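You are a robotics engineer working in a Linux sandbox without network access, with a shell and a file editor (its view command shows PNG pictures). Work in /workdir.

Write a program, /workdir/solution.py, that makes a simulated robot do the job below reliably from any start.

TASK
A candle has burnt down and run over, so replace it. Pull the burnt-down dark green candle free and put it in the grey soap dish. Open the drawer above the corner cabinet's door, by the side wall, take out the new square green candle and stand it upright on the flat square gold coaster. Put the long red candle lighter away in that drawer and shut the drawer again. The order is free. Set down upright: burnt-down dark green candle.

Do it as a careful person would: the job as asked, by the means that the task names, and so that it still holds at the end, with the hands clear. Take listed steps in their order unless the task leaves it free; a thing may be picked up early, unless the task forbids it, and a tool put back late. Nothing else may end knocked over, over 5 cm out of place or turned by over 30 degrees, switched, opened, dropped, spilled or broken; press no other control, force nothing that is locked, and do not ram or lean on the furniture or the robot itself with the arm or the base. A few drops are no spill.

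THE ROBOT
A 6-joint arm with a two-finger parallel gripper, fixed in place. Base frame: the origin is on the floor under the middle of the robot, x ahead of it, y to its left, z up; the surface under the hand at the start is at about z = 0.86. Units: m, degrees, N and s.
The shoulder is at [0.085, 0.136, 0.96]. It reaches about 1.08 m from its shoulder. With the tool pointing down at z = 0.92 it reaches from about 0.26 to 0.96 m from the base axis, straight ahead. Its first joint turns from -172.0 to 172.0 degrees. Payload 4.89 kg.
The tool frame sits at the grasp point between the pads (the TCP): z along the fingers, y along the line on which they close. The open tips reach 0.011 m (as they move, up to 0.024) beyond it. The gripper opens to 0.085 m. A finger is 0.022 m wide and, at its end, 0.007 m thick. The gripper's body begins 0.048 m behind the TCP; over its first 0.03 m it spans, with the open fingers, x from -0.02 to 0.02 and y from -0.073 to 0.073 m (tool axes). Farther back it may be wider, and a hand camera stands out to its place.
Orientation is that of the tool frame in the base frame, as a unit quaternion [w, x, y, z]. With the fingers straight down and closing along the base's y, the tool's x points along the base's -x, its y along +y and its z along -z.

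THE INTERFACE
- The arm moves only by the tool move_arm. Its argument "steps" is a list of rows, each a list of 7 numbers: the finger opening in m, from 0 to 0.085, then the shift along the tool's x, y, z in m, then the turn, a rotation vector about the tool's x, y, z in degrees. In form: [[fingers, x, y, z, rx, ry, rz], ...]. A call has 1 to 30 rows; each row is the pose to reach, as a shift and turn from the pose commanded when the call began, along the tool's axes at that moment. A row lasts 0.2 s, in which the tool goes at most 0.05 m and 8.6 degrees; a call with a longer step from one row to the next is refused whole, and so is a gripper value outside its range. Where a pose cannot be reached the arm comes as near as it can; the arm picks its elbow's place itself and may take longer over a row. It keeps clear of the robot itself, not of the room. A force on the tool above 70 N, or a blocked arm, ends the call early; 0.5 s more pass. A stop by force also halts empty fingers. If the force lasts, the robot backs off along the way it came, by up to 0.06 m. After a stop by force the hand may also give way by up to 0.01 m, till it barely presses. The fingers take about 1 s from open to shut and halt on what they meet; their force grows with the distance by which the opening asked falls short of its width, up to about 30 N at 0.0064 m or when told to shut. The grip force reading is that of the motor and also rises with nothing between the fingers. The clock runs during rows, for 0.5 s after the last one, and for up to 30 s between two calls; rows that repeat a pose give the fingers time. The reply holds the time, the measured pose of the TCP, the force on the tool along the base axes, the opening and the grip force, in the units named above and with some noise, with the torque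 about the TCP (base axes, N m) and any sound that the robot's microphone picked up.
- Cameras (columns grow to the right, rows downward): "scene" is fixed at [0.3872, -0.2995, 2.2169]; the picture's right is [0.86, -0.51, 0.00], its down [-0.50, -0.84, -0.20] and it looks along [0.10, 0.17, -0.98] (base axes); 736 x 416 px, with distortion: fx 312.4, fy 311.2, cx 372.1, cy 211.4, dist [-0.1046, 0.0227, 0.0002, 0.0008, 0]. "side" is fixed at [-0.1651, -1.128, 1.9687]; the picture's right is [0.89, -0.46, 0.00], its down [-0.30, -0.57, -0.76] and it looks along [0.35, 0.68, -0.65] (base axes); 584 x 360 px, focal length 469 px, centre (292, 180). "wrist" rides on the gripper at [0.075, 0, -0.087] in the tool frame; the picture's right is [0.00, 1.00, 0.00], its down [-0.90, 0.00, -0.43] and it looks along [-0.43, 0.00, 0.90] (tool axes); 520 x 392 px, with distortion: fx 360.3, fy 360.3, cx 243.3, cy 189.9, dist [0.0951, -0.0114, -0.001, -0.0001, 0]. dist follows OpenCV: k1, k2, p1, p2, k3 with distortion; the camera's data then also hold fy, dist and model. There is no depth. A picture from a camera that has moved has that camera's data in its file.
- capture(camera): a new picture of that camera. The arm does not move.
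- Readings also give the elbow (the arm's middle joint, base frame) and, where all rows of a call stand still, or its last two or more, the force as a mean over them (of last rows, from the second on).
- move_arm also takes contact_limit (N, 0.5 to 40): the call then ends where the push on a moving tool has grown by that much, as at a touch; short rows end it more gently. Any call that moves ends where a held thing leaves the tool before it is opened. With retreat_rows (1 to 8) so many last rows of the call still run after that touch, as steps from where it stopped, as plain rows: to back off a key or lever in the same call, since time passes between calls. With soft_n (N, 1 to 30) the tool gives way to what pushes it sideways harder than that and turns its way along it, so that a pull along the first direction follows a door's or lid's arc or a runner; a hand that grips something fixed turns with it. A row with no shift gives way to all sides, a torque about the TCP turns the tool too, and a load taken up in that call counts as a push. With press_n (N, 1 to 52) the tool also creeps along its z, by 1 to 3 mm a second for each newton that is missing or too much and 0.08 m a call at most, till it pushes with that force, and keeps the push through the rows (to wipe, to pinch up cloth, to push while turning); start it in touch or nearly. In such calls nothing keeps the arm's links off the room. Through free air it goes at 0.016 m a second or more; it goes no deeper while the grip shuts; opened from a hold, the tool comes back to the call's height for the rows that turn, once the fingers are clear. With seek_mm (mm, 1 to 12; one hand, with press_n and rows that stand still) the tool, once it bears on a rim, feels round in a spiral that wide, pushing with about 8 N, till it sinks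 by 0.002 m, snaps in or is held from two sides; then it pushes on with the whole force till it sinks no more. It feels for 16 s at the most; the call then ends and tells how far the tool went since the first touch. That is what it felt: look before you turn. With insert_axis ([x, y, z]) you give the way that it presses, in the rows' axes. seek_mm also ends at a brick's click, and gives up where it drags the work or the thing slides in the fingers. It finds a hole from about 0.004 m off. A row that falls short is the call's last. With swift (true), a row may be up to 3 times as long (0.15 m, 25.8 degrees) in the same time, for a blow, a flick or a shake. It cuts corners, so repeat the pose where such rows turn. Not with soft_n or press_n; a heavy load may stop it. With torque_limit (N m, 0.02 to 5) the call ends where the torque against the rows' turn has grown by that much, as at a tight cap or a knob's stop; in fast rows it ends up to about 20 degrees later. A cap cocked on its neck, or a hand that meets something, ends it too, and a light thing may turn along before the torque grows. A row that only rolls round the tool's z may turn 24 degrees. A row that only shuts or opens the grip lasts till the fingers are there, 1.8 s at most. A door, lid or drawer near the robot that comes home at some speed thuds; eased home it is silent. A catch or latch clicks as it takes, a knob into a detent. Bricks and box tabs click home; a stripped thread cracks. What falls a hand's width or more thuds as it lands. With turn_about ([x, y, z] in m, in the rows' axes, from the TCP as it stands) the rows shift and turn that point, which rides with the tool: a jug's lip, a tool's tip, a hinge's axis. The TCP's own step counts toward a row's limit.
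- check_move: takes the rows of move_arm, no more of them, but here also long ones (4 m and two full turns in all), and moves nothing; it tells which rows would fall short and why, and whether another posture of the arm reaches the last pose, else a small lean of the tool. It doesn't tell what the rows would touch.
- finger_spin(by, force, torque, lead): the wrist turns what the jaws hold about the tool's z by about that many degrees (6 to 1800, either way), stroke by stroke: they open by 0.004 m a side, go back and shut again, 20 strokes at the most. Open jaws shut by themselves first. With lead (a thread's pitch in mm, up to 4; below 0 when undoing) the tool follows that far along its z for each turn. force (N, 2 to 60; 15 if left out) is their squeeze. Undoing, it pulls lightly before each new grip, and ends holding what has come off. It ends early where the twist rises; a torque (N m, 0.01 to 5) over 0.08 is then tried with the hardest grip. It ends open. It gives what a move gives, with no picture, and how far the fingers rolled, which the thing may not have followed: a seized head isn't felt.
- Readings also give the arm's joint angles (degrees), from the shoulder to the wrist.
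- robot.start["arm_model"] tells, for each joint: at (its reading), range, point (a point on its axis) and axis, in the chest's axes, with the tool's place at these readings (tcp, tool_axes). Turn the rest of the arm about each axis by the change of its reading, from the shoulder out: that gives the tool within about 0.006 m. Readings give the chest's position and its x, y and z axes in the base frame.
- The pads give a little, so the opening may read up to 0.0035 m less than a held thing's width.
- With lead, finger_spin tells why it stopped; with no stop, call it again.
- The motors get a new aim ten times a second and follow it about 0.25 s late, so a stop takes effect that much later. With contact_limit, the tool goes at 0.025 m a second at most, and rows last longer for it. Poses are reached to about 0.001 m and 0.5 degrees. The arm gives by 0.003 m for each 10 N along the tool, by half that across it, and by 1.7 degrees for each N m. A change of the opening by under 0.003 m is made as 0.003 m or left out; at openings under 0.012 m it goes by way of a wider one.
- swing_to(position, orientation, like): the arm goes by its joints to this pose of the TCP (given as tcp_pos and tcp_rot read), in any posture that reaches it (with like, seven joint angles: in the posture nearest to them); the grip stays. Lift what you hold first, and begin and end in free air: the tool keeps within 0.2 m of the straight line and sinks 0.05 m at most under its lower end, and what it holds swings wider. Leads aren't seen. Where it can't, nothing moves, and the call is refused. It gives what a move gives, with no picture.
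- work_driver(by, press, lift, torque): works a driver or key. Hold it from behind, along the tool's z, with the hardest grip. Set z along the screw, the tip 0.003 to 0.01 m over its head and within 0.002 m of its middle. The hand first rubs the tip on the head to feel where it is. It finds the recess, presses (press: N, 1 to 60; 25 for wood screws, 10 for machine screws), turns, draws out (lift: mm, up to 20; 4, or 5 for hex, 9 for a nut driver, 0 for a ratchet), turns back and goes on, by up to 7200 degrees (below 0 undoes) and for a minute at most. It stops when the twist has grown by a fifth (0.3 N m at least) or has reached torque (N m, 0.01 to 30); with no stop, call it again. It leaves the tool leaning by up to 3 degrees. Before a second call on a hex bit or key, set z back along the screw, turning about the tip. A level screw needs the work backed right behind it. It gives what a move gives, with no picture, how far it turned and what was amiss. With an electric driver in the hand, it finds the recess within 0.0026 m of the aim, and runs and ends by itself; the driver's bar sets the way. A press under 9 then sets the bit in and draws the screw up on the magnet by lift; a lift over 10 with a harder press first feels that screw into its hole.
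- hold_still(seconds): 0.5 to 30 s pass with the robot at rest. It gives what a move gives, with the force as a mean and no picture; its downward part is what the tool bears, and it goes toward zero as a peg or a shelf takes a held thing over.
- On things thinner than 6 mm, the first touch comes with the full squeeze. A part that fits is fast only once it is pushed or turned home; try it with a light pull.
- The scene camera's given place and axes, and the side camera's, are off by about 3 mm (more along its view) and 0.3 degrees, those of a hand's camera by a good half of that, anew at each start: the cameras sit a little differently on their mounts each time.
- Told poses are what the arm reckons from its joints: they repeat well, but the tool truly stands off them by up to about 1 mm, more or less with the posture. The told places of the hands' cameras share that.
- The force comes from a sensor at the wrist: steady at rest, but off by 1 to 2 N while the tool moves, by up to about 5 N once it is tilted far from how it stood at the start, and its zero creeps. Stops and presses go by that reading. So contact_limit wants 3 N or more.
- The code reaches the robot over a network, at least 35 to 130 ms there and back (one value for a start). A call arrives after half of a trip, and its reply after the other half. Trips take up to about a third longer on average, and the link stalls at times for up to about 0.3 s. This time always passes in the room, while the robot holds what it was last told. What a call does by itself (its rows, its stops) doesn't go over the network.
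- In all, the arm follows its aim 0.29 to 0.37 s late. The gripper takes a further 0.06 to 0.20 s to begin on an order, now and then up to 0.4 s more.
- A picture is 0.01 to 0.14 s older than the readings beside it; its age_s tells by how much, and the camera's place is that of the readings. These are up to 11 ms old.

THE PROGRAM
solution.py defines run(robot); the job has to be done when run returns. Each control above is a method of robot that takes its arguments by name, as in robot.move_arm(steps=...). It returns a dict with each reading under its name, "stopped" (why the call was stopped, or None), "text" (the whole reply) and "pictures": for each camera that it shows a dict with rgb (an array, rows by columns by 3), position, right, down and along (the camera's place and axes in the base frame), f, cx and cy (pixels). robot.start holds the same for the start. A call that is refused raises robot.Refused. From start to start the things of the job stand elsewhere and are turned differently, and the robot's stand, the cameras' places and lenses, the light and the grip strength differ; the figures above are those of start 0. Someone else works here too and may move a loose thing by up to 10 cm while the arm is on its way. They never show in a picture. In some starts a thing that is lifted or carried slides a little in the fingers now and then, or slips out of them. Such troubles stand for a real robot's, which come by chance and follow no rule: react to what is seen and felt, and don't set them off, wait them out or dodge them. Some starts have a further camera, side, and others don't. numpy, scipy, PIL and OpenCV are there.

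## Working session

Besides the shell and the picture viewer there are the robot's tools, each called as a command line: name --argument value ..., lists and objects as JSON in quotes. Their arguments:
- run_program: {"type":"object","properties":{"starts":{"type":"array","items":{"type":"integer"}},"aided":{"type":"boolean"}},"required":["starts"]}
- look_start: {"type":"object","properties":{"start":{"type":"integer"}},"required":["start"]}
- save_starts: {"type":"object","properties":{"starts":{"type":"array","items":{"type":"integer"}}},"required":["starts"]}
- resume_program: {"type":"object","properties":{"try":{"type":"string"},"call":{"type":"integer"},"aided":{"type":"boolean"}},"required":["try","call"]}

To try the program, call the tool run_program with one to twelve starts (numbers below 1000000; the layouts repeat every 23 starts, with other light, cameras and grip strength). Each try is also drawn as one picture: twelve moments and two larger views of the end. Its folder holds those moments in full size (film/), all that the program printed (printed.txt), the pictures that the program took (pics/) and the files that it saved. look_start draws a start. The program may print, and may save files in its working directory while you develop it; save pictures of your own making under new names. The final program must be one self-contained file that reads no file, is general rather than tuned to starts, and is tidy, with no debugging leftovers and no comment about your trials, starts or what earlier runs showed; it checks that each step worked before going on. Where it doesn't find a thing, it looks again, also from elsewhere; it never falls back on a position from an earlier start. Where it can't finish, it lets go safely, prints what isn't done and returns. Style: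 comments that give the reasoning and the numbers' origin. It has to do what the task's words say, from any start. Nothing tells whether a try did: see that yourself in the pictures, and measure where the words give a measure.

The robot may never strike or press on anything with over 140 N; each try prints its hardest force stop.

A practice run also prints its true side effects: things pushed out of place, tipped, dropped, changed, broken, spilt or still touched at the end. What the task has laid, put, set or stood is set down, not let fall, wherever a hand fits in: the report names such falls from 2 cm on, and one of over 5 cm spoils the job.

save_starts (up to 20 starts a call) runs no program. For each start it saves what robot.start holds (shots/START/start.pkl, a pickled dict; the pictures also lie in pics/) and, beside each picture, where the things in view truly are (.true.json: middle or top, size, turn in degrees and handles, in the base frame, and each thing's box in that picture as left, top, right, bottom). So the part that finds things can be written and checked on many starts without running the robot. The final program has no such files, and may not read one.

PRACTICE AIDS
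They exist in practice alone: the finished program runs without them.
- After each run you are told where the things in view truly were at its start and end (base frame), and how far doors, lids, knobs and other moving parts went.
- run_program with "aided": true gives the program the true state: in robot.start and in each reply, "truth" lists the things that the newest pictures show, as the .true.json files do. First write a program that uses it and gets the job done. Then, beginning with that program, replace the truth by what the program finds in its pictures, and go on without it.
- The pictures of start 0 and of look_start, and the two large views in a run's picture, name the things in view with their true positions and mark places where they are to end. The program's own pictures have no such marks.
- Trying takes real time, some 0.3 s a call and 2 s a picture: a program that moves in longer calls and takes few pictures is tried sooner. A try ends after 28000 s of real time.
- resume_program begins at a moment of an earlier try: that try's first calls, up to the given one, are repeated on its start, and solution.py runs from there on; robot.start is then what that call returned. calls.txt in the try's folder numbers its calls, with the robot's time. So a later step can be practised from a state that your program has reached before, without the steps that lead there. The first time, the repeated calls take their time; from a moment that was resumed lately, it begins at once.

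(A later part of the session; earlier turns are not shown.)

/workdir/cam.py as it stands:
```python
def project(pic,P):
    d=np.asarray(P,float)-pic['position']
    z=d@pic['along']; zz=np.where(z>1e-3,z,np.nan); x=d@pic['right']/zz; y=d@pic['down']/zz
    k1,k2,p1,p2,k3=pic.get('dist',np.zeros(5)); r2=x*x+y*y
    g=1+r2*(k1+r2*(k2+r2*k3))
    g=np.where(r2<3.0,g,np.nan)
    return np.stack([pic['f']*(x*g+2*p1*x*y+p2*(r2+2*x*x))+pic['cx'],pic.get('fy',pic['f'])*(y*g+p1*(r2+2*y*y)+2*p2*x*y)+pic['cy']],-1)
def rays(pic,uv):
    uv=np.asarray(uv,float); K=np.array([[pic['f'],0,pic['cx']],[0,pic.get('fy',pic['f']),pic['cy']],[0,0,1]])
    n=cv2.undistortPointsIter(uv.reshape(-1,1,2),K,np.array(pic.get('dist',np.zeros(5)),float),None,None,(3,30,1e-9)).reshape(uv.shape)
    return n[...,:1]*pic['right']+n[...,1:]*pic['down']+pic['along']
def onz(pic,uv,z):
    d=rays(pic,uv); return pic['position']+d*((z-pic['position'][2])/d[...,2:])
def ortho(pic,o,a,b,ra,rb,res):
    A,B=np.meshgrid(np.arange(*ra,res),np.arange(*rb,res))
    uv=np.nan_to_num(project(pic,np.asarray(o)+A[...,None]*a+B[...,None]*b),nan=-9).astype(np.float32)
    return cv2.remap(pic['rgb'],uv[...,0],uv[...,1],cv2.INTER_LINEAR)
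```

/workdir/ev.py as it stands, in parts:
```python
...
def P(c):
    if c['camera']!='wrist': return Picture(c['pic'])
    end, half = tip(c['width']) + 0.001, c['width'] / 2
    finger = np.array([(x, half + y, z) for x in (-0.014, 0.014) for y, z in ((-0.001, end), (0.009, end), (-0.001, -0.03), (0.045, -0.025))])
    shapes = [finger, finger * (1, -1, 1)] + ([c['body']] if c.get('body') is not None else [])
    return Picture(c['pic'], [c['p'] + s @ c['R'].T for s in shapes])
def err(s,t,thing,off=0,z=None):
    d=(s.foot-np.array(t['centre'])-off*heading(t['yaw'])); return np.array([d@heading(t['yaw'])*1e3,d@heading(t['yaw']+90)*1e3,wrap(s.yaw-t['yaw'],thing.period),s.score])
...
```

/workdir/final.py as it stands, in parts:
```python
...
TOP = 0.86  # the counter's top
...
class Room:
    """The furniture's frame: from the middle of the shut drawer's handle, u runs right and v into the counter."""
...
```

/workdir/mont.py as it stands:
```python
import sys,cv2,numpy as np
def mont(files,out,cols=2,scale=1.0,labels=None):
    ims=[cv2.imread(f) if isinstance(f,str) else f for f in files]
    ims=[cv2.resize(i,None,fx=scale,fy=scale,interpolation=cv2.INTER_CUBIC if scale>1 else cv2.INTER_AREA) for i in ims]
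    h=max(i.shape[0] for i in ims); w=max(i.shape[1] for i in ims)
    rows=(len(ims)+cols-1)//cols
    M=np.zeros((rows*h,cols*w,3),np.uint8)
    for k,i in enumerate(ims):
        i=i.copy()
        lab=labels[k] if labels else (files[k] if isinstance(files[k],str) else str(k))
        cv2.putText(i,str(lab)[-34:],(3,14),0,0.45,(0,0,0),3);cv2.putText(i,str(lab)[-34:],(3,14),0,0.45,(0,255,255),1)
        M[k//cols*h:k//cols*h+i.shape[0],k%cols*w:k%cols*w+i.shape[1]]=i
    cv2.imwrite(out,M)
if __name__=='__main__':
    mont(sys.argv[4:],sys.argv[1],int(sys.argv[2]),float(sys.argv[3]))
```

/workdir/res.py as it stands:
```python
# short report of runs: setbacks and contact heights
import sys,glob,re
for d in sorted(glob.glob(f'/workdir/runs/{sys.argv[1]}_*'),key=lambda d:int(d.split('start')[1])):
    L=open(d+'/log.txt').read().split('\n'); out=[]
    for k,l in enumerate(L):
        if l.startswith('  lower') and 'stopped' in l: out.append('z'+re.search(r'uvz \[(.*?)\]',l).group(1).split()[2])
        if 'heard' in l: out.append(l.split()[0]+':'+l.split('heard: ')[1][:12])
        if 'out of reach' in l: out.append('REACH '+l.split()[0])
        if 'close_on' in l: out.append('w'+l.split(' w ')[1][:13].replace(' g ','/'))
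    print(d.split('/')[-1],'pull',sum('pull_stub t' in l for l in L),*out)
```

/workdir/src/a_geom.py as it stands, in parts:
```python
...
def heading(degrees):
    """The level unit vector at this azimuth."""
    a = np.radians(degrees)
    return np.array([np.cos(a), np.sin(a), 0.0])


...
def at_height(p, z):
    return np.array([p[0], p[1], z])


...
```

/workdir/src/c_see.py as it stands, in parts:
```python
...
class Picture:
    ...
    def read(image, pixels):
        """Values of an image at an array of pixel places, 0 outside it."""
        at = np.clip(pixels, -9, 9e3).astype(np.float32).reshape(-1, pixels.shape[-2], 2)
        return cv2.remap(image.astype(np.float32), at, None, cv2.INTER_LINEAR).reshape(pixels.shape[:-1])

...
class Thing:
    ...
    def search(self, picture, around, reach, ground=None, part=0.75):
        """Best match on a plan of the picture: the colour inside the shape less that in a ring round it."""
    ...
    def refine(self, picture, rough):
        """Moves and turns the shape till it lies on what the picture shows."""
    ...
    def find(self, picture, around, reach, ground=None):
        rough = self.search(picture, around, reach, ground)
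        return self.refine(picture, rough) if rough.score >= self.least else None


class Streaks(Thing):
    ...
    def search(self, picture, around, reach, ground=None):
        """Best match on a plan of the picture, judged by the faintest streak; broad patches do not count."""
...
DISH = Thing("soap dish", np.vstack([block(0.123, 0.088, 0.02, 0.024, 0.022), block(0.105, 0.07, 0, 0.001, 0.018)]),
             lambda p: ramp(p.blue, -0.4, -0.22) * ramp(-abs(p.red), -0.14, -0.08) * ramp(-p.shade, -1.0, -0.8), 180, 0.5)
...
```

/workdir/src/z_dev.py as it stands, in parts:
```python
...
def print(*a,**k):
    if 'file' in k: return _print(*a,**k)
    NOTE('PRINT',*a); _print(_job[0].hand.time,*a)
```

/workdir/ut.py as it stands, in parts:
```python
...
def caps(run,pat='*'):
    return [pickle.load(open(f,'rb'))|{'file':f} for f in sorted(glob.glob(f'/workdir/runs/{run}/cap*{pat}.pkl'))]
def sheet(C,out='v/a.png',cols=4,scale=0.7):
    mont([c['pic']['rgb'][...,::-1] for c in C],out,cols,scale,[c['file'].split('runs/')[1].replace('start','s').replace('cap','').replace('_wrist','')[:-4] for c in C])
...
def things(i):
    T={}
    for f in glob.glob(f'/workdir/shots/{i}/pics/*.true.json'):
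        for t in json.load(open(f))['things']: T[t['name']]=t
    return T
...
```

run_program --starts '[0,1,4,5,6,8,10,11,13,19]'

```text
start 0: the program ran to its end; ended at 222 s after 103 calls; force stops 0; side effects: none; picture: runs/035_start0/film.png
truly, at the start (base frame, m): burnt-down candle middle [0.938, 0.271, 0.894], turned -81.0 degrees; soap dish middle [0.537, -0.031, 0.872], turned 8.0 degrees; corner cabinet drawer middle [0.817, 0.032, 0.737], slid to 0.0 (shut 0.0, open 0.615); candle coaster middle [0.938, 0.273, 0.861], turned -81.0 degrees; candle lighter middle [0.327, 0.41, 0.87], turned 67.0 degrees; small dish middle [0.707, 0.149, 0.875], turned -45.0 degrees; plastic scraper middle [0.586, 0.254, 0.867], turned -41.0 degrees; bath oil cap middle [0.799, 0.247, 0.975], turned -80.0 degrees; soap pump middle [0.755, 0.301, 1.003], slid to -0.0 (shut 0.0, open 0.009); bath oil bottle middle [0.799, 0.247, 0.919], turned -80.0 degrees; mouthwash cap middle [0.732, 0.35, 0.97], turned -85.0 degrees; hand soap bottle middle [0.757, 0.301, 0.924], turned -72.0 degrees; hair dryer middle [0.923, 0.019, 0.883], turned -45.0 degrees; mouthwash bottle middle [0.732, 0.35, 0.918], turned -85.0 degrees
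truly, at the end (base frame, m): burnt-down candle middle [0.537, -0.03, 0.901], turned 5.0 degrees; soap dish middle [0.537, -0.031, 0.872], turned 8.0 degrees; corner cabinet drawer middle [0.817, 0.032, 0.737], slid to 0.0 (shut 0.0, open 0.615); new square candle middle [0.935, 0.272, 0.897], turned 17.0 degrees; candle lighter middle [0.85, -0.014, 0.729], turned -45.0 degrees; vanity light switch middle [0.661, -0.519, 1.175], turned to 25.0 degrees (shut -25.0, open 25.0)
truly, parts that move: corner cabinet drawer slides from 0 (shut) to 615 (open) mm: 0 at the start, 0 to 397.5 on the way, 0 at the end; soap pump slides from 0 (shut) to 9 (open) mm: -0 at the start, -0 to -0 on the way, -0 at the end; vanity light switch turns from -25 (shut) to 25 (open) degrees: 25 at the start, 25 to 25 on the way, 25 at the end; corner cabinet door turns from 0 (shut) to 108 (open) degrees: 0 at the start, 0 to 0 on the way, 0 at the end; top vanity drawer slides from 0 (shut) to 615 (open) mm: 0 at the start, 0 to 0 on the way, 0 at the end; lighter safety slide slides from 0 (shut) to 10 (open) mm: 0 at the start, 0 to 0 on the way, 0 at the end; lighter button slides from 0 (shut) to 5 (open) mm: -0 at the start, -0 to -0 on the way, -0 at the end; second vanity drawer slides from 0 (shut) to 615 (open) mm: 0 at the start, 0 to 0 on the way, 0 at the end
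48.2 Setback: the fingers met something over the lighter

start 1: the program ran to its end; ended at 211 s after 96 calls; force stops 0; side effects: none; picture: runs/035_start1/film.png
truly, at the start (base frame, m): burnt-down candle middle [1.009, 0.271, 0.894], turned -81.0 degrees; soap dish middle [0.696, 0.021, 0.872], turned 178.0 degrees; corner cabinet drawer middle [0.887, 0.032, 0.737], slid to 0.0 (shut 0.0, open 0.615); candle coaster middle [1.008, 0.273, 0.861], turned -81.0 degrees; candle lighter middle [0.455, 0.365, 0.87], turned 161.0 degrees
truly, at the end (base frame, m): burnt-down candle middle [0.699, 0.023, 0.901], turned -7.0 degrees; soap dish middle [0.696, 0.021, 0.872], turned 178.0 degrees; corner cabinet drawer middle [0.887, 0.032, 0.737], slid to -0.0 (shut 0.0, open 0.615); new square candle middle [1.01, 0.272, 0.897], turned 91.0 degrees; candle coaster middle [1.008, 0.273, 0.861], turned -81.0 degrees; candle lighter middle [0.846, 0.07, 0.729], turned 135.0 degrees; vanity light switch middle [0.732, -0.519, 1.175], turned to 25.0 degrees (shut -25.0, open 25.0)
truly, parts that move: corner cabinet drawer slides from 0 (shut) to 615 (open) mm: 0 at the start, 0 to 397.6 on the way, -0 at the end; vanity light switch turns from -25 (shut) to 25 (open) degrees: 25 at the start, 25 to 25 on the way, 25 at the end; corner cabinet door turns from 0 (shut) to 108 (open) degrees: 0 at the start, 0 to 0 on the way, 0 at the end; top vanity drawer slides from 0 (shut) to 615 (open) mm: 0 at the start, 0 to 0 on the way, 0 at the end; soap pump slides from 0 (shut) to 9 (open) mm: -0 at the start, -0 to -0 on the way, -0 at the end; lighter button slides from 0 (shut) to 5 (open) mm: -0 at the start, -0 to -0 on the way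, -0 at the end; lighter safety slide slides from 0 (shut) to 10 (open) mm: 0 at the start, 0 to 0 on the way, 0 at the end; second vanity drawer slides from 0 (shut) to 615 (open) mm: 0 at the start, 0 to 0 on the way, 0 at the end

start 4: the program ran to its end; ended at 291 s after 144 calls; force stops 0; side effects: none; picture: runs/035_start4/film.png
truly, at the start (base frame, m): burnt-down candle middle [1.009, 0.342, 0.894], turned -81.0 degrees; soap dish middle [0.481, 0.248, 0.872], turned -108.0 degrees; corner cabinet drawer middle [0.887, 0.103, 0.737], slid to 0.0 (shut 0.0, open 0.615); candle coaster middle [1.008, 0.343, 0.861], turned -81.0 degrees; candle lighter middle [0.46, 0.395, 0.87], turned 34.0 degrees; vanity light switch middle [0.732, -0.449, 1.175], turned to 25.0 degrees (shut -25.0, open 25.0)
truly, at the end (base frame, m): burnt-down candle middle [0.477, 0.249, 0.901], turned 67.0 degrees; soap dish middle [0.481, 0.248, 0.872], turned -108.0 degrees; corner cabinet drawer middle [0.887, 0.103, 0.737], slid to -0.0 (shut 0.0, open 0.615); new square candle middle [1.012, 0.343, 0.897], turned 94.0 degrees; candle coaster middle [1.008, 0.343, 0.861], turned -81.0 degrees; candle lighter middle [0.922, 0.058, 0.729], turned -44.0 degrees; vanity light switch middle [0.732, -0.449, 1.175], turned to 25.0 degrees (shut -25.0, open 25.0)
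truly, parts that move: corner cabinet drawer slides from 0 (shut) to 615 (open) mm: 0 at the start, 0 to 398.8 on the way, -0 at the end; vanity light switch turns from -25 (shut) to 25 (open) degrees: 25 at the start, 25 to 25 on the way, 25 at the end; corner cabinet door turns from 0 (shut) to 108 (open) degrees: 0 at the start, 0 to 0 on the way, 0 at the end; lighter button slides from 0 (shut) to 5 (open) mm: -0 at the start, -0 to -0 on the way, -0 at the end; top vanity drawer slides from 0 (shut) to 615 (open) mm: 0 at the start, 0 to 0 on the way, 0 at the end; soap pump slides from 0 (shut) to 9 (open) mm: -0 at the start, -0 to -0 on the way, -0 at the end; lighter safety slide slides from 0 (shut) to 10 (open) mm: 0 at the start, 0 to 0 on the way, 0 at the end; second vanity drawer slides from 0 (shut) to 615 (open) mm: 0 at the start, 0 to 0 on the way, 0 at the end
190.4 Setback: the fingers shut to 0.067 m, not on the new candle
214.3 Setback: the fingers shut to 0.067 m, not on the new candle

start 5: the program ran to its end; ended at 231 s after 105 calls; force stops 0; side effects: none; picture: runs/035_start5/film.png
truly, at the start (base frame, m): burnt-down candle middle [1.009, 0.2, 0.894], turned -81.0 degrees; soap dish middle [0.574, -0.011, 0.872], turned -138.0 degrees; corner cabinet drawer middle [0.887, -0.039, 0.737], slid to 0.0 (shut 0.0, open 0.615); candle coaster middle [1.008, 0.202, 0.861], turned -81.0 degrees; candle lighter middle [0.485, 0.243, 0.87], turned -140.0 degrees; vanity light switch middle [0.732, -0.59, 1.175], turned to 25.0 degrees (shut -25.0, open 25.0)
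truly, at the end (base frame, m): burnt-down candle middle [0.575, -0.008, 0.901], turned 39.0 degrees; soap dish middle [0.574, -0.011, 0.872], turned -138.0 degrees; corner cabinet drawer middle [0.887, -0.039, 0.737], slid to 0.0 (shut 0.0, open 0.615); new square candle middle [1.007, 0.202, 0.897], turned -93.0 degrees; candle coaster middle [1.008, 0.202, 0.861], turned -81.0 degrees; candle lighter middle [0.844, -0.005, 0.729], turned 135.0 degrees; vanity light switch middle [0.732, -0.59, 1.175], turned to 25.0 degrees (shut -25.0, open 25.0)
truly, parts that move: corner cabinet drawer slides from 0 (shut) to 615 (open) mm: 0 at the start, 0 to 397.6 on the way, 0 at the end; vanity light switch turns from -25 (shut) to 25 (open) degrees: 25 at the start, 25 to 25 on the way, 25 at the end; corner cabinet door turns from 0 (shut) to 108 (open) degrees: 0 at the start, 0 to 0 on the way, 0 at the end; lighter button slides from 0 (shut) to 5 (open) mm: -0 at the start, -0 to -0 on the way, -0 at the end; top vanity drawer slides from 0 (shut) to 615 (open) mm: 0 at the start, 0 to 0 on the way, 0 at the end; soap pump slides from 0 (shut) to 9 (open) mm: -0 at the start, -0 to -0 on the way, -0 at the end; lighter safety slide slides from 0 (shut) to 10 (open) mm: 0 at the start, 0 to 0 on the way, 0 at the end; second vanity drawer slides from 0 (shut) to 615 (open) mm: 0 at the start, 0 to 0 on the way, 0 at the end
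47.8 Setback: the lighter is not between the fingers

start 6: the program ran to its end; ended at 264 s after 100 calls; force stops 0; side effects: none; picture: runs/035_start6/film.png
truly, at the start (base frame, m): burnt-down candle middle [1.009, 0.412, 0.894], turned -81.0 degrees; soap dish middle [0.421, 0.416, 0.872], turned 18.0 degrees; corner cabinet drawer middle [0.887, 0.173, 0.737], slid to 0.0 (shut 0.0, open 0.615); candle coaster middle [1.008, 0.414, 0.861], turned -81.0 degrees; candle lighter middle [0.37, 0.513, 0.87], turned -139.0 degrees; plastic scraper middle [0.657, 0.395, 0.867], turned -41.0 degrees; lighter button middle [0.385, 0.526, 0.884], slid to -0.0 (shut 0.0, open 0.005); lighter safety slide middle [0.422, 0.559, 0.882], slid to 0.0 (shut 0.0, open 0.01); soap pump middle [0.826, 0.442, 1.003], slid to -0.0 (shut 0.0, open 0.009); mouthwash cap middle [0.802, 0.492, 0.97], turned -85.0 degrees; candle lid middle [0.651, 0.615, 0.923], turned -45.0 degrees; small dish middle [0.778, 0.29, 0.875], turned -45.0 degrees; jar candle middle [0.651, 0.615, 0.893], turned -45.0 degrees; bath oil cap middle [0.869, 0.388, 0.975], turned -80.0 degrees; mouthwash bottle middle [0.802, 0.492, 0.918], turned -85.0 degrees; hand soap bottle middle [0.828, 0.443, 0.924], turned -72.0 degrees
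truly, at the end (base frame, m): burnt-down candle middle [0.42, 0.413, 0.901], turned -158.0 degrees; soap dish middle [0.421, 0.416, 0.872], turned 18.0 degrees; corner cabinet drawer middle [0.887, 0.173, 0.737], slid to -0.0 (shut 0.0, open 0.615); new square candle middle [1.014, 0.413, 0.897], turned -172.0 degrees; candle coaster middle [1.008, 0.414, 0.861], turned -81.0 degrees; candle lighter middle [0.844, 0.207, 0.729], turned 135.0 degrees; vanity light switch middle [0.732, -0.378, 1.175], turned to 25.0 degrees (shut -25.0, open 25.0)
truly, parts that move: corner cabinet drawer slides from 0 (shut) to 615 (open) mm: 0 at the start, 0 to 397 on the way, -0 at the end; lighter button slides from 0 (shut) to 5 (open) mm: -0 at the start, -0 to -0 on the way, -0 at the end; lighter safety slide slides from 0 (shut) to 10 (open) mm: 0 at the start, 0 to 0 on the way, 0 at the end; soap pump slides from 0 (shut) to 9 (open) mm: -0 at the start, -0 to -0 on the way, -0 at the end; vanity light switch turns from -25 (shut) to 25 (open) degrees: 25 at the start, 25 to 25 on the way, 25 at the end; corner cabinet door turns from 0 (shut) to 108 (open) degrees: 0 at the start, 0 to 0 on the way, 0 at the end; top vanity drawer slides from 0 (shut) to 615 (open) mm: 0 at the start, 0 to 0 on the way, 0 at the end; second vanity drawer slides from 0 (shut) to 615 (open) mm: 0 at the start, 0 to 0 on the way, 0 at the end

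start 8: the program ran to its end; ended at 354 s after 152 calls; force stops 0; side effects: none; picture: runs/035_start8/film.png
truly, at the start (base frame, m): burnt-down candle middle [1.009, 0.342, 0.894], turned -81.0 degrees; soap dish middle [0.331, 0.324, 0.872], turned -81.0 degrees; corner cabinet drawer middle [0.887, 0.103, 0.737], slid to 0.0 (shut 0.0, open 0.615); candle lighter middle [0.469, 0.432, 0.87], turned 145.0 degrees
truly, at the end (base frame, m): burnt-down candle middle [0.329, 0.325, 0.901], turned 99.0 degrees; soap dish middle [0.331, 0.324, 0.872], turned -81.0 degrees; corner cabinet drawer middle [0.887, 0.103, 0.737], slid to -0.0 (shut 0.0, open 0.615); new square candle middle [1.011, 0.346, 0.897], turned 18.0 degrees; candle coaster middle [1.008, 0.343, 0.861], turned -81.0 degrees; candle lighter middle [0.842, 0.138, 0.729], turned 135.0 degrees; vanity light switch middle [0.732, -0.449, 1.175], turned to 25.0 degrees (shut -25.0, open 25.0)
truly, parts that move: corner cabinet drawer slides from 0 (shut) to 615 (open) mm: 0 at the start, 0 to 398.3 on the way, -0 at the end; vanity light switch turns from -25 (shut) to 25 (open) degrees: 25 at the start, 25 to 25 on the way, 25 at the end; corner cabinet door turns from 0 (shut) to 108 (open) degrees: 0 at the start, 0 to 0 on the way, 0 at the end; top vanity drawer slides from 0 (shut) to 615 (open) mm: 0 at the start, 0 to 0 on the way, 0 at the end; soap pump slides from 0 (shut) to 9 (open) mm: -0 at the start, -0 to -0 on the way, -0 at the end; lighter button slides from 0 (shut) to 5 (open) mm: -0 at the start, -0 to -0 on the way, -0 at the end; lighter safety slide slides from 0 (shut) to 10 (open) mm: 0 at the start, 0 to 0 on the way, 0 at the end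; second vanity drawer slides from 0 (shut) to 615 (open) mm: 0 at the start, 0 to 0 on the way, 0 at the end
50.3 Setback: the lighter is not between the fingers
135.8 Setback: it slipped out of the fingers
196.4 Setback: the soap dish is no longer where it was
201.4 Setback: a move was refused: row 1 steps farther than a row can; nothing moved
205.4 Setback: a move was refused: row 1 steps farther than a row can; nothing moved
275.8 Setback: it slipped out of the fingers

start 10: the program ran to its end; ended at 245 s after 121 calls; force stops 0; side effects: none; picture: runs/035_start10/film.png
truly, at the start (base frame, m): burnt-down candle middle [1.009, 0.342, 0.894], turned -81.0 degrees; soap dish middle [0.508, 0.144, 0.872], turned 166.0 degrees; corner cabinet drawer middle [0.887, 0.103, 0.737], slid to 0.0 (shut 0.0, open 0.615); candle coaster middle [1.008, 0.343, 0.861], turned -81.0 degrees; candle lighter middle [0.446, 0.428, 0.87], turned -160.0 degrees; vanity light switch middle [0.732, -0.449, 1.175], turned to 25.0 degrees (shut -25.0, open 25.0)
truly, at the end (base frame, m): burnt-down candle middle [0.509, 0.145, 0.901], turned -18.0 degrees; soap dish middle [0.508, 0.144, 0.872], turned 166.0 degrees; corner cabinet drawer middle [0.887, 0.103, 0.737], slid to -0.0 (shut 0.0, open 0.615); new square candle middle [1.01, 0.343, 0.897], turned -168.0 degrees; candle coaster middle [1.008, 0.343, 0.861], turned -81.0 degrees; candle lighter middle [0.843, 0.142, 0.729], turned 135.0 degrees; vanity light switch middle [0.732, -0.449, 1.175], turned to 25.0 degrees (shut -25.0, open 25.0)
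truly, parts that move: corner cabinet drawer slides from 0 (shut) to 615 (open) mm: 0 at the start, 0 to 397.4 on the way, -0 at the end; vanity light switch turns from -25 (shut) to 25 (open) degrees: 25 at the start, 25 to 25 on the way, 25 at the end; corner cabinet door turns from 0 (shut) to 108 (open) degrees: 0 at the start, 0 to 0 on the way, 0 at the end; lighter button slides from 0 (shut) to 5 (open) mm: -0 at the start, -0 to -0 on the way, -0 at the end; top vanity drawer slides from 0 (shut) to 615 (open) mm: 0 at the start, 0 to 0 on the way, 0 at the end; lighter safety slide slides from 0 (shut) to 10 (open) mm: 0 at the start, 0 to 0 on the way, 0 at the end; candle warmer switch slides from 0 (shut) to 17 (open) mm: 0 at the start, 0 to 0 on the way, 0 at the end; soap pump slides from 0 (shut) to 9 (open) mm: -0 at the start, -0 to -0 on the way, -0 at the end

start 11: the program ran to its end; ended at 233 s after 98 calls; force stops 0; side effects: none; picture: runs/035_start11/film.png
truly, at the start (base frame, m): burnt-down candle middle [0.973, 0.306, 0.894], turned -81.0 degrees; soap dish middle [0.404, 0.305, 0.872], turned 132.0 degrees; corner cabinet drawer middle [0.852, 0.067, 0.737], slid to 0.0 (shut 0.0, open 0.615); candle coaster middle [0.973, 0.308, 0.861], turned -81.0 degrees; candle lighter middle [0.256, 0.457, 0.87], turned 109.0 degrees; lighter safety slide middle [0.279, 0.391, 0.882], slid to 0.0 (shut 0.0, open 0.01); lighter button middle [0.263, 0.439, 0.884], slid to -0.0 (shut 0.0, open 0.005); candle snuffer middle [0.44, 0.568, 0.877], turned 133.0 degrees; candle lid middle [0.615, 0.509, 0.923], turned -45.0 degrees; plastic scraper middle [0.622, 0.289, 0.867], turned -41.0 degrees; jar candle middle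 [0.615, 0.509, 0.893], turned -45.0 degrees; tealight holder middle [0.541, 0.59, 0.873], turned -45.0 degrees; top vanity drawer middle [0.474, 0.446, 0.742], slid to 0.0 (shut 0.0, open 0.615); spray bottle trigger middle [0.512, 0.739, 1.085], turned to -0.0 degrees (shut 0.0, open 20.0); mouthwash cap middle [0.767, 0.386, 0.97], turned -85.0 degrees; spray bottle middle [0.53, 0.707, 0.995], turned -60.0 degrees
truly, at the end (base frame, m): burnt-down candle middle [0.406, 0.304, 0.901], turned -53.0 degrees; soap dish middle [0.404, 0.305, 0.872], turned 132.0 degrees; corner cabinet drawer middle [0.852, 0.067, 0.737], slid to 0.0 (shut 0.0, open 0.615); new square candle middle [0.968, 0.306, 0.897], turned -86.0 degrees; candle coaster middle [0.973, 0.308, 0.861], turned -81.0 degrees; candle lighter middle [0.882, 0.03, 0.729], turned -45.0 degrees; vanity light switch middle [0.697, -0.484, 1.175], turned to 25.0 degrees (shut -25.0, open 25.0)
truly, parts that move: corner cabinet drawer slides from 0 (shut) to 615 (open) mm: 0 at the start, 0 to 398.7 on the way, 0 at the end; lighter safety slide slides from 0 (shut) to 10 (open) mm: 0 at the start, 0 to 0 on the way, 0 at the end; lighter button slides from 0 (shut) to 5 (open) mm: -0 at the start, -0 to -0 on the way, -0 at the end; top vanity drawer slides from 0 (shut) to 615 (open) mm: 0 at the start, 0 to 0 on the way, 0 at the end; spray bottle trigger turns from 0 (shut) to 20 (open) degrees: -0 at the start, -0 to -0 on the way, -0 at the end; vanity light switch turns from -25 (shut) to 25 (open) degrees: 25 at the start, 25 to 25 on the way, 25 at the end; corner cabinet door turns from 0 (shut) to 108 (open) degrees: 0 at the start, 0 to 0 on the way, 0 at the end; second vanity drawer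 slides from 0 (shut) to 615 (open) mm: 0 at the start, 0 to 0 on the way, 0 at the end

start 13: the program ran to its end; ended at 222 s after 99 calls; force stops 0; side effects: none; picture: runs/035_start13/film.png
truly, at the start (base frame, m): burnt-down candle middle [1.009, 0.342, 0.894], turned -81.0 degrees; soap dish middle [0.73, 0.065, 0.872], turned -165.0 degrees; corner cabinet drawer middle [0.887, 0.103, 0.737], slid to 0.0 (shut 0.0, open 0.615); candle coaster middle [1.008, 0.343, 0.861], turned -81.0 degrees; candle lighter middle [0.358, 0.36, 0.87], turned 80.0 degrees; vanity light switch middle [0.732, -0.449, 1.175], turned to 25.0 degrees (shut -25.0, open 25.0)
truly, at the end (base frame, m): burnt-down candle middle [0.73, 0.066, 0.901], turned 10.0 degrees; soap dish middle [0.73, 0.065, 0.872], turned -165.0 degrees; corner cabinet drawer middle [0.887, 0.103, 0.737], slid to -0.0 (shut 0.0, open 0.615); new square candle middle [1.007, 0.342, 0.897], turned -85.0 degrees; candle coaster middle [1.008, 0.343, 0.861], turned -81.0 degrees; candle lighter middle [0.922, 0.062, 0.729], turned -45.0 degrees; vanity light switch middle [0.732, -0.449, 1.175], turned to 25.0 degrees (shut -25.0, open 25.0)
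truly, parts that move: corner cabinet drawer slides from 0 (shut) to 615 (open) mm: 0 at the start, 0 to 397.9 on the way, -0 at the end; vanity light switch turns from -25 (shut) to 25 (open) degrees: 25 at the start, 25 to 25 on the way, 25 at the end; corner cabinet door turns from 0 (shut) to 108 (open) degrees: 0 at the start, 0 to 0 on the way, 0 at the end; lighter button slides from 0 (shut) to 5 (open) mm: -0 at the start, -0 to -0 on the way, -0 at the end; top vanity drawer slides from 0 (shut) to 615 (open) mm: 0 at the start, 0 to 0 on the way, 0 at the end; lighter safety slide slides from 0 (shut) to 10 (open) mm: 0 at the start, 0 to 0 on the way, 0 at the end; second vanity drawer slides from 0 (shut) to 615 (open) mm: 0 at the start, 0 to 0 on the way, 0 at the end; soap pump slides from 0 (shut) to 9 (open) mm: -0 at the start, -0 to -0 on the way, -0 at the end

start 19: the program ran to its end; ended at 222 s after 97 calls; force stops 0; side effects: none; picture: runs/035_start19/film.png
truly, at the start (base frame, m): burnt-down candle middle [0.572, 0.855, 0.894], turned -36.0 degrees; soap dish middle [0.234, 0.388, 0.872], turned 71.0 degrees; corner cabinet drawer middle [0.655, 0.6, 0.737], slid to 0.0 (shut 0.0, open 0.615); candle coaster middle [0.571, 0.856, 0.861], turned -36.0 degrees; candle lighter middle [-0.024, 0.451, 0.87], turned 166.0 degrees; plastic scraper middle [0.335, 0.594, 0.867], turned 4.0 degrees; small dish middle [0.495, 0.605, 0.875], turned 0.0 degrees; soap pump middle [0.422, 0.747, 1.003], slid to -0.0 (shut 0.0, open 0.009)
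truly, at the end (base frame, m): burnt-down candle middle [0.233, 0.389, 0.901], turned 67.0 degrees; soap dish middle [0.234, 0.388, 0.872], turned 71.0 degrees; corner cabinet drawer middle [0.655, 0.6, 0.737], slid to 0.0 (shut 0.0, open 0.615); new square candle middle [0.573, 0.86, 0.897], turned -47.0 degrees; candle coaster middle [0.571, 0.856, 0.861], turned -36.0 degrees; candle lighter middle [0.709, 0.594, 0.729], turned 0.0 degrees; vanity light switch middle [0.935, 0.1, 1.175], turned to 25.0 degrees (shut -25.0, open 25.0)
truly, parts that move: corner cabinet drawer slides from 0 (shut) to 615 (open) mm: 0 at the start, 0 to 396.8 on the way, 0 at the end; soap pump slides from 0 (shut) to 9 (open) mm: -0 at the start, -0 to -0 on the way, -0 at the end; vanity light switch turns from -25 (shut) to 25 (open) degrees: 25 at the start, 25 to 25 on the way, 25 at the end; corner cabinet door turns from 0 (shut) to 108 (open) degrees: 0 at the start, 0 to 0 on the way, 0 at the end; top vanity drawer slides from 0 (shut) to 615 (open) mm: 0 at the start, 0 to 0 on the way, 0 at the end; lighter safety slide slides from 0 (shut) to 10 (open) mm: 0 at the start, 0 to 0 on the way, 0 at the end; lighter button slides from 0 (shut) to 5 (open) mm: -0 at the start, -0 to -0 on the way, -0 at the end; second vanity drawer slides from 0 (shut) to 615 (open) mm: 0 at the start, 0 to 0 on the way, 0 at the end
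```

```bash
cd /workdir && python3 res.py 035; grep -v "0.719 ] -4.*0.0$\|0.86  ] -4.* 0.0$" runs/035_start4/log.txt | grep -B13 -A1 "PRINT" | cut -c1-150 | head -16; echo; grep -B5 -A16 "PRINT Setback: the soap" runs/035_start8/log.txt | cut -c1-290; python3 - <<'E'
exec(open('/workdir/ut.py').read())
A=caps('035_start4','stand_candle*'); B=caps('035_start8','discard_stub*')
print([c['file'][-40:] for c in B])
sheet(A[2:8]+B[7:13]+B[13:17],cols=4,scale=0.6)
E
```

```text
035_start0 pull 6 w0.0279/29.9 z0.7466 w0.0627/29.1 z0.8966 w0.0624/27.3 z0.9014 move_drawer:click stoppe
035_start1 pull 8 w0.0279/38.2 z0.7471 w0.0626/36.9 z0.8958 w0.0639/35.1 z0.9022 move_drawer:click stoppe
035_start4 pull 22 w0.0281/24.0 z0.7468 w0.0636/23.5 w0.0633/23.3 z0.8977 w0.067/20.5 w0.067/20.7 w0.0585/23.0 z0.9025 move_drawer:click stoppe
035_start5 pull 7 w0.028/25.7 z0.7477 w0.0615/25.8 z0.895 w0.0628/23.5 z0.9024 move_drawer:click stoppe
035_start6 pull 5 w0.0281/31.6 z0.746 w0.0609/31.1 z0.9005 w0.0592/31.2 z0.9168 move_drawer:click stoppe
035_start8 pull 14 w0.0281/28.6 z0.7549 w0.0636/27.9 w0.0612/28.3 REACH view REACH view z0.896 w0.0668/25.6 z0.9999 lower:thud stopped w0.058/28.1 z0.9026 move_drawer:click stoppe
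035_start10 pull 23 w0.028/23.1 z0.7472 w0.0627/21.8 w0.0624/22.1 z0.8978 w0.0616/21.8 z0.9015 move_drawer:click stoppe
035_start11 pull 7 w0.0279/32.1 z0.747 w0.0633/31.3 z0.8963 w0.0624/29.2 z0.9016 move_drawer:click stoppe
035_start13 pull 8 w0.0282/28.9 z0.7466 w0.0634/28.6 z0.8984 w0.0666/25.6 z0.9022 move_drawer:click stoppe
035_start19 pull 9 w0.0281/39.6 z0.747 w0.0619/39.5 z0.8965 w0.0587/39.0 z0.9023 move_drawer:click stoppe
  go_near t 181.2 uvz [ 0.0883 -0.2057  0.8884] q [-35.  29.  96. 121. 116. -83.] F [-1.1, -0.8, 0.9] w 0.0803 g 0.0
look 28 wrist stand_candle-look_again
    search new candle [ 0.0934 -0.212   0.719 ] 2.9 0.92
    refine new candle [ 0.0929 -0.212   0.719 ] 4.3 0.92
  go_near t 183.2 uvz [ 0.0925 -0.2062  0.8299] q [-35.  34.  97. 128. 116. -84.] F [-0.8, 0.2, 1.3] w 0.0803 g 0.0
look 29 wrist stand_candle-look_again
    search new candle [ 0.0929 -0.212   0.719 ] 2.9 0.93
    refine new candle [ 0.093  -0.2116  0.719 ] 4.1 0.93
  reach_for t 186.4 uvz [ 0.0925 -0.2055  0.7837] q [-35.  38.  98. 134. 116. -84.] F [-1.9, -0.5, 0.7] w 0.0803 g 0.0
  reach_for t 188.1 uvz [ 0.0923 -0.2055  0.7589] q [-35.  41.  99. 137. 115. -84.] F [-1.5, -0.5, 1.0] w 0.0803 g 0.0
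look 30 wrist stand_candle-reach_for
    search new candle [ 0.093  -0.2116  0.719 ] 2.9 0.94
  close_on t 190.4 uvz [ 0.0922 -0.2055  0.7589] q [-35.  41.  99. 137. 115. -83.] F [-1.4, -0.2, 0.9] w 0.067 g 20.5
PRINT Setback: the fingers shut to 0.067 m, not on the new candle
  back_off t 191.9 uvz [ 0.0922 -0.2055  0.7589] q [-35.  41.  99. 137. 115. -83.] F [-1.9, 0.2, 1.0] w 0.0777 g 0.1
--

  pull_stub t 188.2 uvz [-0.1135  0.5523  0.8899] q [  16.   74.   17.  112.  102. -154.] F [-1.0, 1.0, -2.4] w 0.0612 g 27.8
  pull_stub t 189.2 uvz [-0.1134  0.5526  0.8915] q [  16.   74.   17.  112.  102. -154.] F [-1.2, 0.6, -1.7] w 0.0612 g 28.2
  go_near t 196.4 uvz [-0.6096 -0.0224  1.0437] q [  54.  -13.  116.   91.  111. -138.] F [-0.2, 0.3, -1.6] w 0.0612 g 28.6
look 26 wrist discard_stub-look_again
    search soap dish [-0.5562  0.0548  0.86  ] 27.3 0.3
PRINT Setback: the soap dish is no longer where it was
  view t 201.4 uvz [-0.5849 -0.031   0.9973] q [ 44. -17. 125. 101. 103. -83.] F [-1.3, 1.4, -1.5] w 0.0612 g 28.4 out of reach, approached as far as the arm can: row 12 (row 12: the arm would meet the robot's body; short by 0.001 m and 4.0 degrees)
PRINT Setback: a move was refused: row 1 steps farther than a row can; nothing moved
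  view t 205.4 uvz [-0.574  -0.0349  0.9989] q [ 40. -19. 126. 100. 100. -50.] F [-0.7, 1.0, -2.1] w 0.0612 g 28.2 out of reach, approached as far as the arm can: row 7 (row 7: the arm would meet the robot's body; short by 0.002 m and 7.0 degrees)
PRINT Setback: a move was refused: row 1 steps farther than a row can; nothing moved
  view t 213.3 uvz [-0.5328 -0.0303  1.0007] q [ 17. -35. 137. 109.  81.  85.] F [-1.9, 1.1, -2.0] w 0.0612 g 27.6
  view t 216.1 uvz [-0.5179 -0.0295  1.0692] q [  8. -44. 133. 102.  74. 130.] F [-1.8, 0.6, -1.8] w 0.0612 g 28.0
look 27 wrist discard_stub-view
    search soap dish [-0.5499  0.0739  0.86  ] 51.3 0.91
    refine soap dish [-0.5496  0.071   0.86  ] 56.3 0.91
  go_near t 223.1 uvz [-0.4878  0.1641  1.0429] q [25. 14. 86. 76. 84. 12.] F [-0.1, 0.0, -1.7] w 0.0612 g 28.4
look 28 wrist discard_stub-look_again
    search soap dish [-0.5474  0.0689  0.86  ] 51.3 0.79
    refine soap dish [-0.548   0.0716  0.86  ] 55.2 0.79
  discard_stub t 226.1 uvz [-0.5397  0.0838  0.9288] q [ 27.   8. 111.  96.  83.  16.] F [0.1, 0.8, -0.8] w 0.0612 g 28.0
look 29 wrist discard_stub-discard_stub
    search soap dish [-0.5458  0.0695  0.86  ] 51.3 0.86
['art8/cap014_scene_discard_stub-hints.pkl', 'tart8/cap015_wrist_discard_stub-view.pkl', 'art8/cap016_scene_discard_stub-hints.pkl', 'tart8/cap017_wrist_discard_stub-view.pkl', 'cap018_wrist_discard_stub-look_again.pkl', 'cap019_wrist_discard_stub-look_again.pkl', '/cap020_wrist_discard_stub-reach_for.pkl', 'tart8/cap021_wrist_discard_stub-view.pkl', 'tart8/cap022_wrist_discard_stub-view.pkl', 'cap023_wrist_discard_stub-look_again.pkl', 'cap024_wrist_discard_stub-look_again.pkl', '/cap025_wrist_discard_stub-reach_for.pkl', 'cap026_wrist_discard_stub-look_again.pkl', 'tart8/cap027_wrist_discard_stub-view.pkl',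 'cap028_wrist_discard_stub-look_again.pkl', 'p029_wrist_discard_stub-discard_stub.pkl', 'p030_wrist_discard_stub-discard_stub.pkl', 'art8/cap031_wrist_discard_stub-leave.pkl']
```

View /workdir/v/a.png

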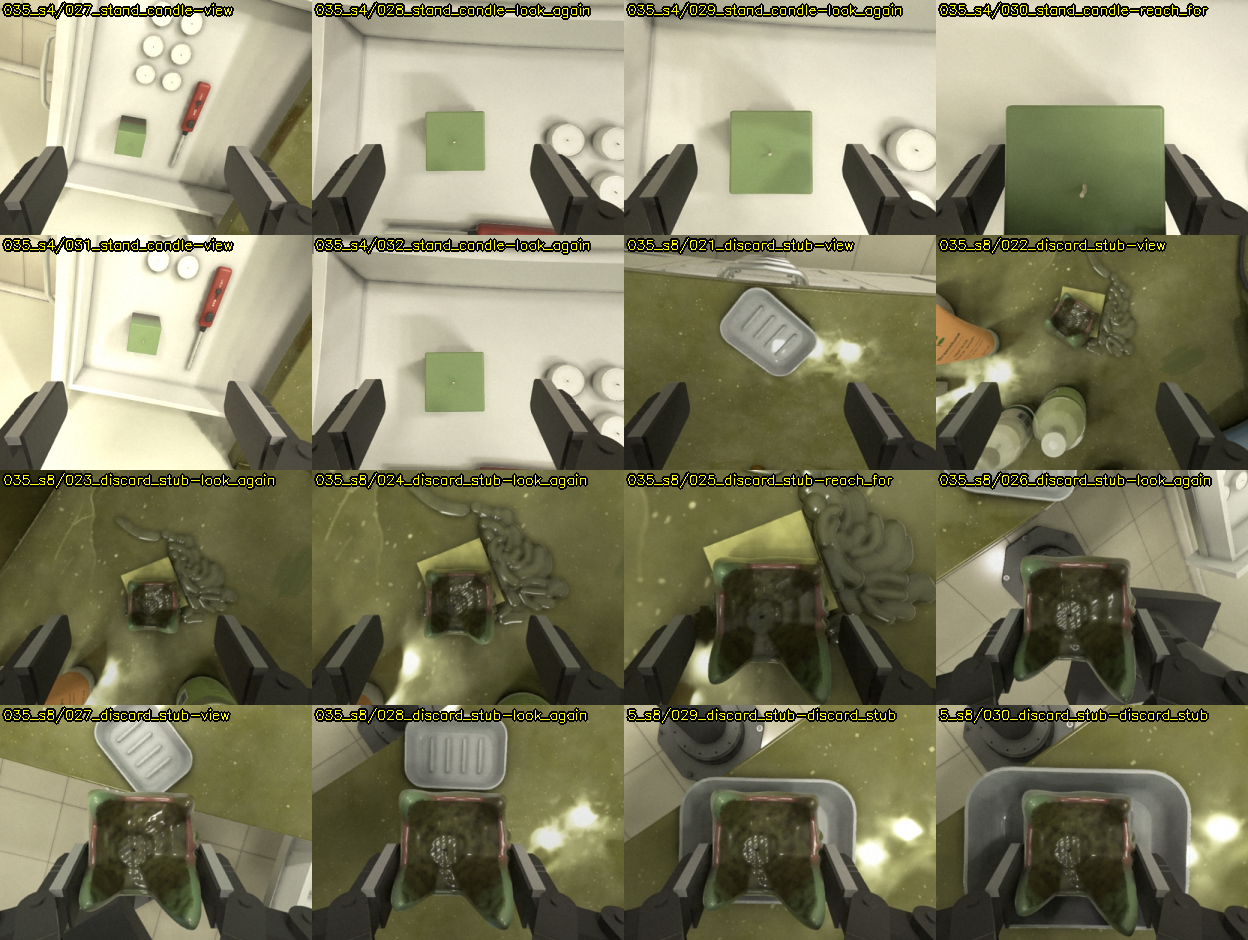

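```bash
cd /workdir && python3 - <<'E'
exec(open('/workdir/ev.py').read())
rng=np.random.default_rng(0)
for d in sorted(glob.glob('runs/035_*')):
    i=int(d.split('start')[1]); t=things(i)['soap dish']; out=[]
    C=caps(d[5:],'discard_stub-discard_stub')
    for c in C[-2:]:
        p=P(c); room=Room(*c['room'][:2]); f=at_height(t['centre'],TOP)
        r=DISH.search(p,f+0.004*heading(rng.uniform(0,360)),0.012,room.on_counter,part=0.05); e=err(DISH.refine(p,r),t,DISH)
        wrong=[max(DISH.search(p,f+m*heading(a),0.012,room.on_counter,part=0.05).score for a in range(0,360,45)) for m in (0.03,0.05,0.08)]
        out.append(f'{e.round(2)} {np.round(wrong,2)}')
    v=caps(d[5:],'discard_stub-view')[0]; p=P(v)
    print(i,*out,'view',err(DISH.find(p,f,0.05,room.on_counter),t,DISH).round(1))
E
```

```text
0 [-1.41 -0.36 -0.09  0.82] [0.8  0.62 0.41] [-1.64 -0.37 -0.06  0.82] [0.75 0.69 0.45] view [-0.8 -0.8 -0.1  0.9]
1 [-0.31 -0.42 -0.7   0.89] [0.83 0.51 0.24] [-0.94 -0.36 -0.83  0.9 ] [0.8  0.58 0.33] view [ 0.1 -3.1 -0.8  0.9]
10 [-1.43 -2.27 -0.16  0.9 ] [0.87 0.6  0.33] [-1.88 -2.19 -0.29  0.93] [0.82 0.64 0.33] view [ 1.1 -1.3 -0.2  0.9]
11 [-4.51  1.8  -0.24  0.89] [0.83 0.59 0.21] [-0.58  2.01  0.12  0.89] [0.81 0.66 0.3 ] view [1.2 0.8 0.1 0.9]
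13 [0.24 0.43 0.38 0.86] [0.89 0.56 0.23] [0.67 0.62 0.48 0.91] [0.83 0.58 0.29] view [0.7 2.1 0.2 0.9]
19 [ 1.17 -0.32 -0.22  0.94] [0.85 0.57 0.29] [ 1.19 -0.58 -0.2   0.94] [0.85 0.62 0.35] view [-0.2 -2.6  0.6  0.9]
4 [-0.27 -2.18 -0.53  0.84] [0.77 0.6  0.28] [-0.83 -2.17 -0.3   0.88] [0.79 0.58 0.4 ] view [ 3.8 -2.   0.3  0.9]
5 [ 0.13 -1.57 -0.52  0.93] [0.84 0.5  0.26] [ 1.4  -1.45 -0.48  0.92] [0.82 0.58 0.38] view [ 0.2 -2.4 -0.6  0.9]
6 [-1.07  1.62 -1.84  0.89] [0.57 0.41 0.27] [-0.91  2.1  -0.44  0.89] [0.75 0.5  0.27] view [-0.  -0.8 -0.1  0.9]
8 [ 0.75 -3.18 -0.17  0.87] [0.79 0.41 0.22] [ 2.44 -2.84  0.14  0.82] [0.77 0.53 0.36] view [ 3.1 -2.3  0.4  0.8]
```

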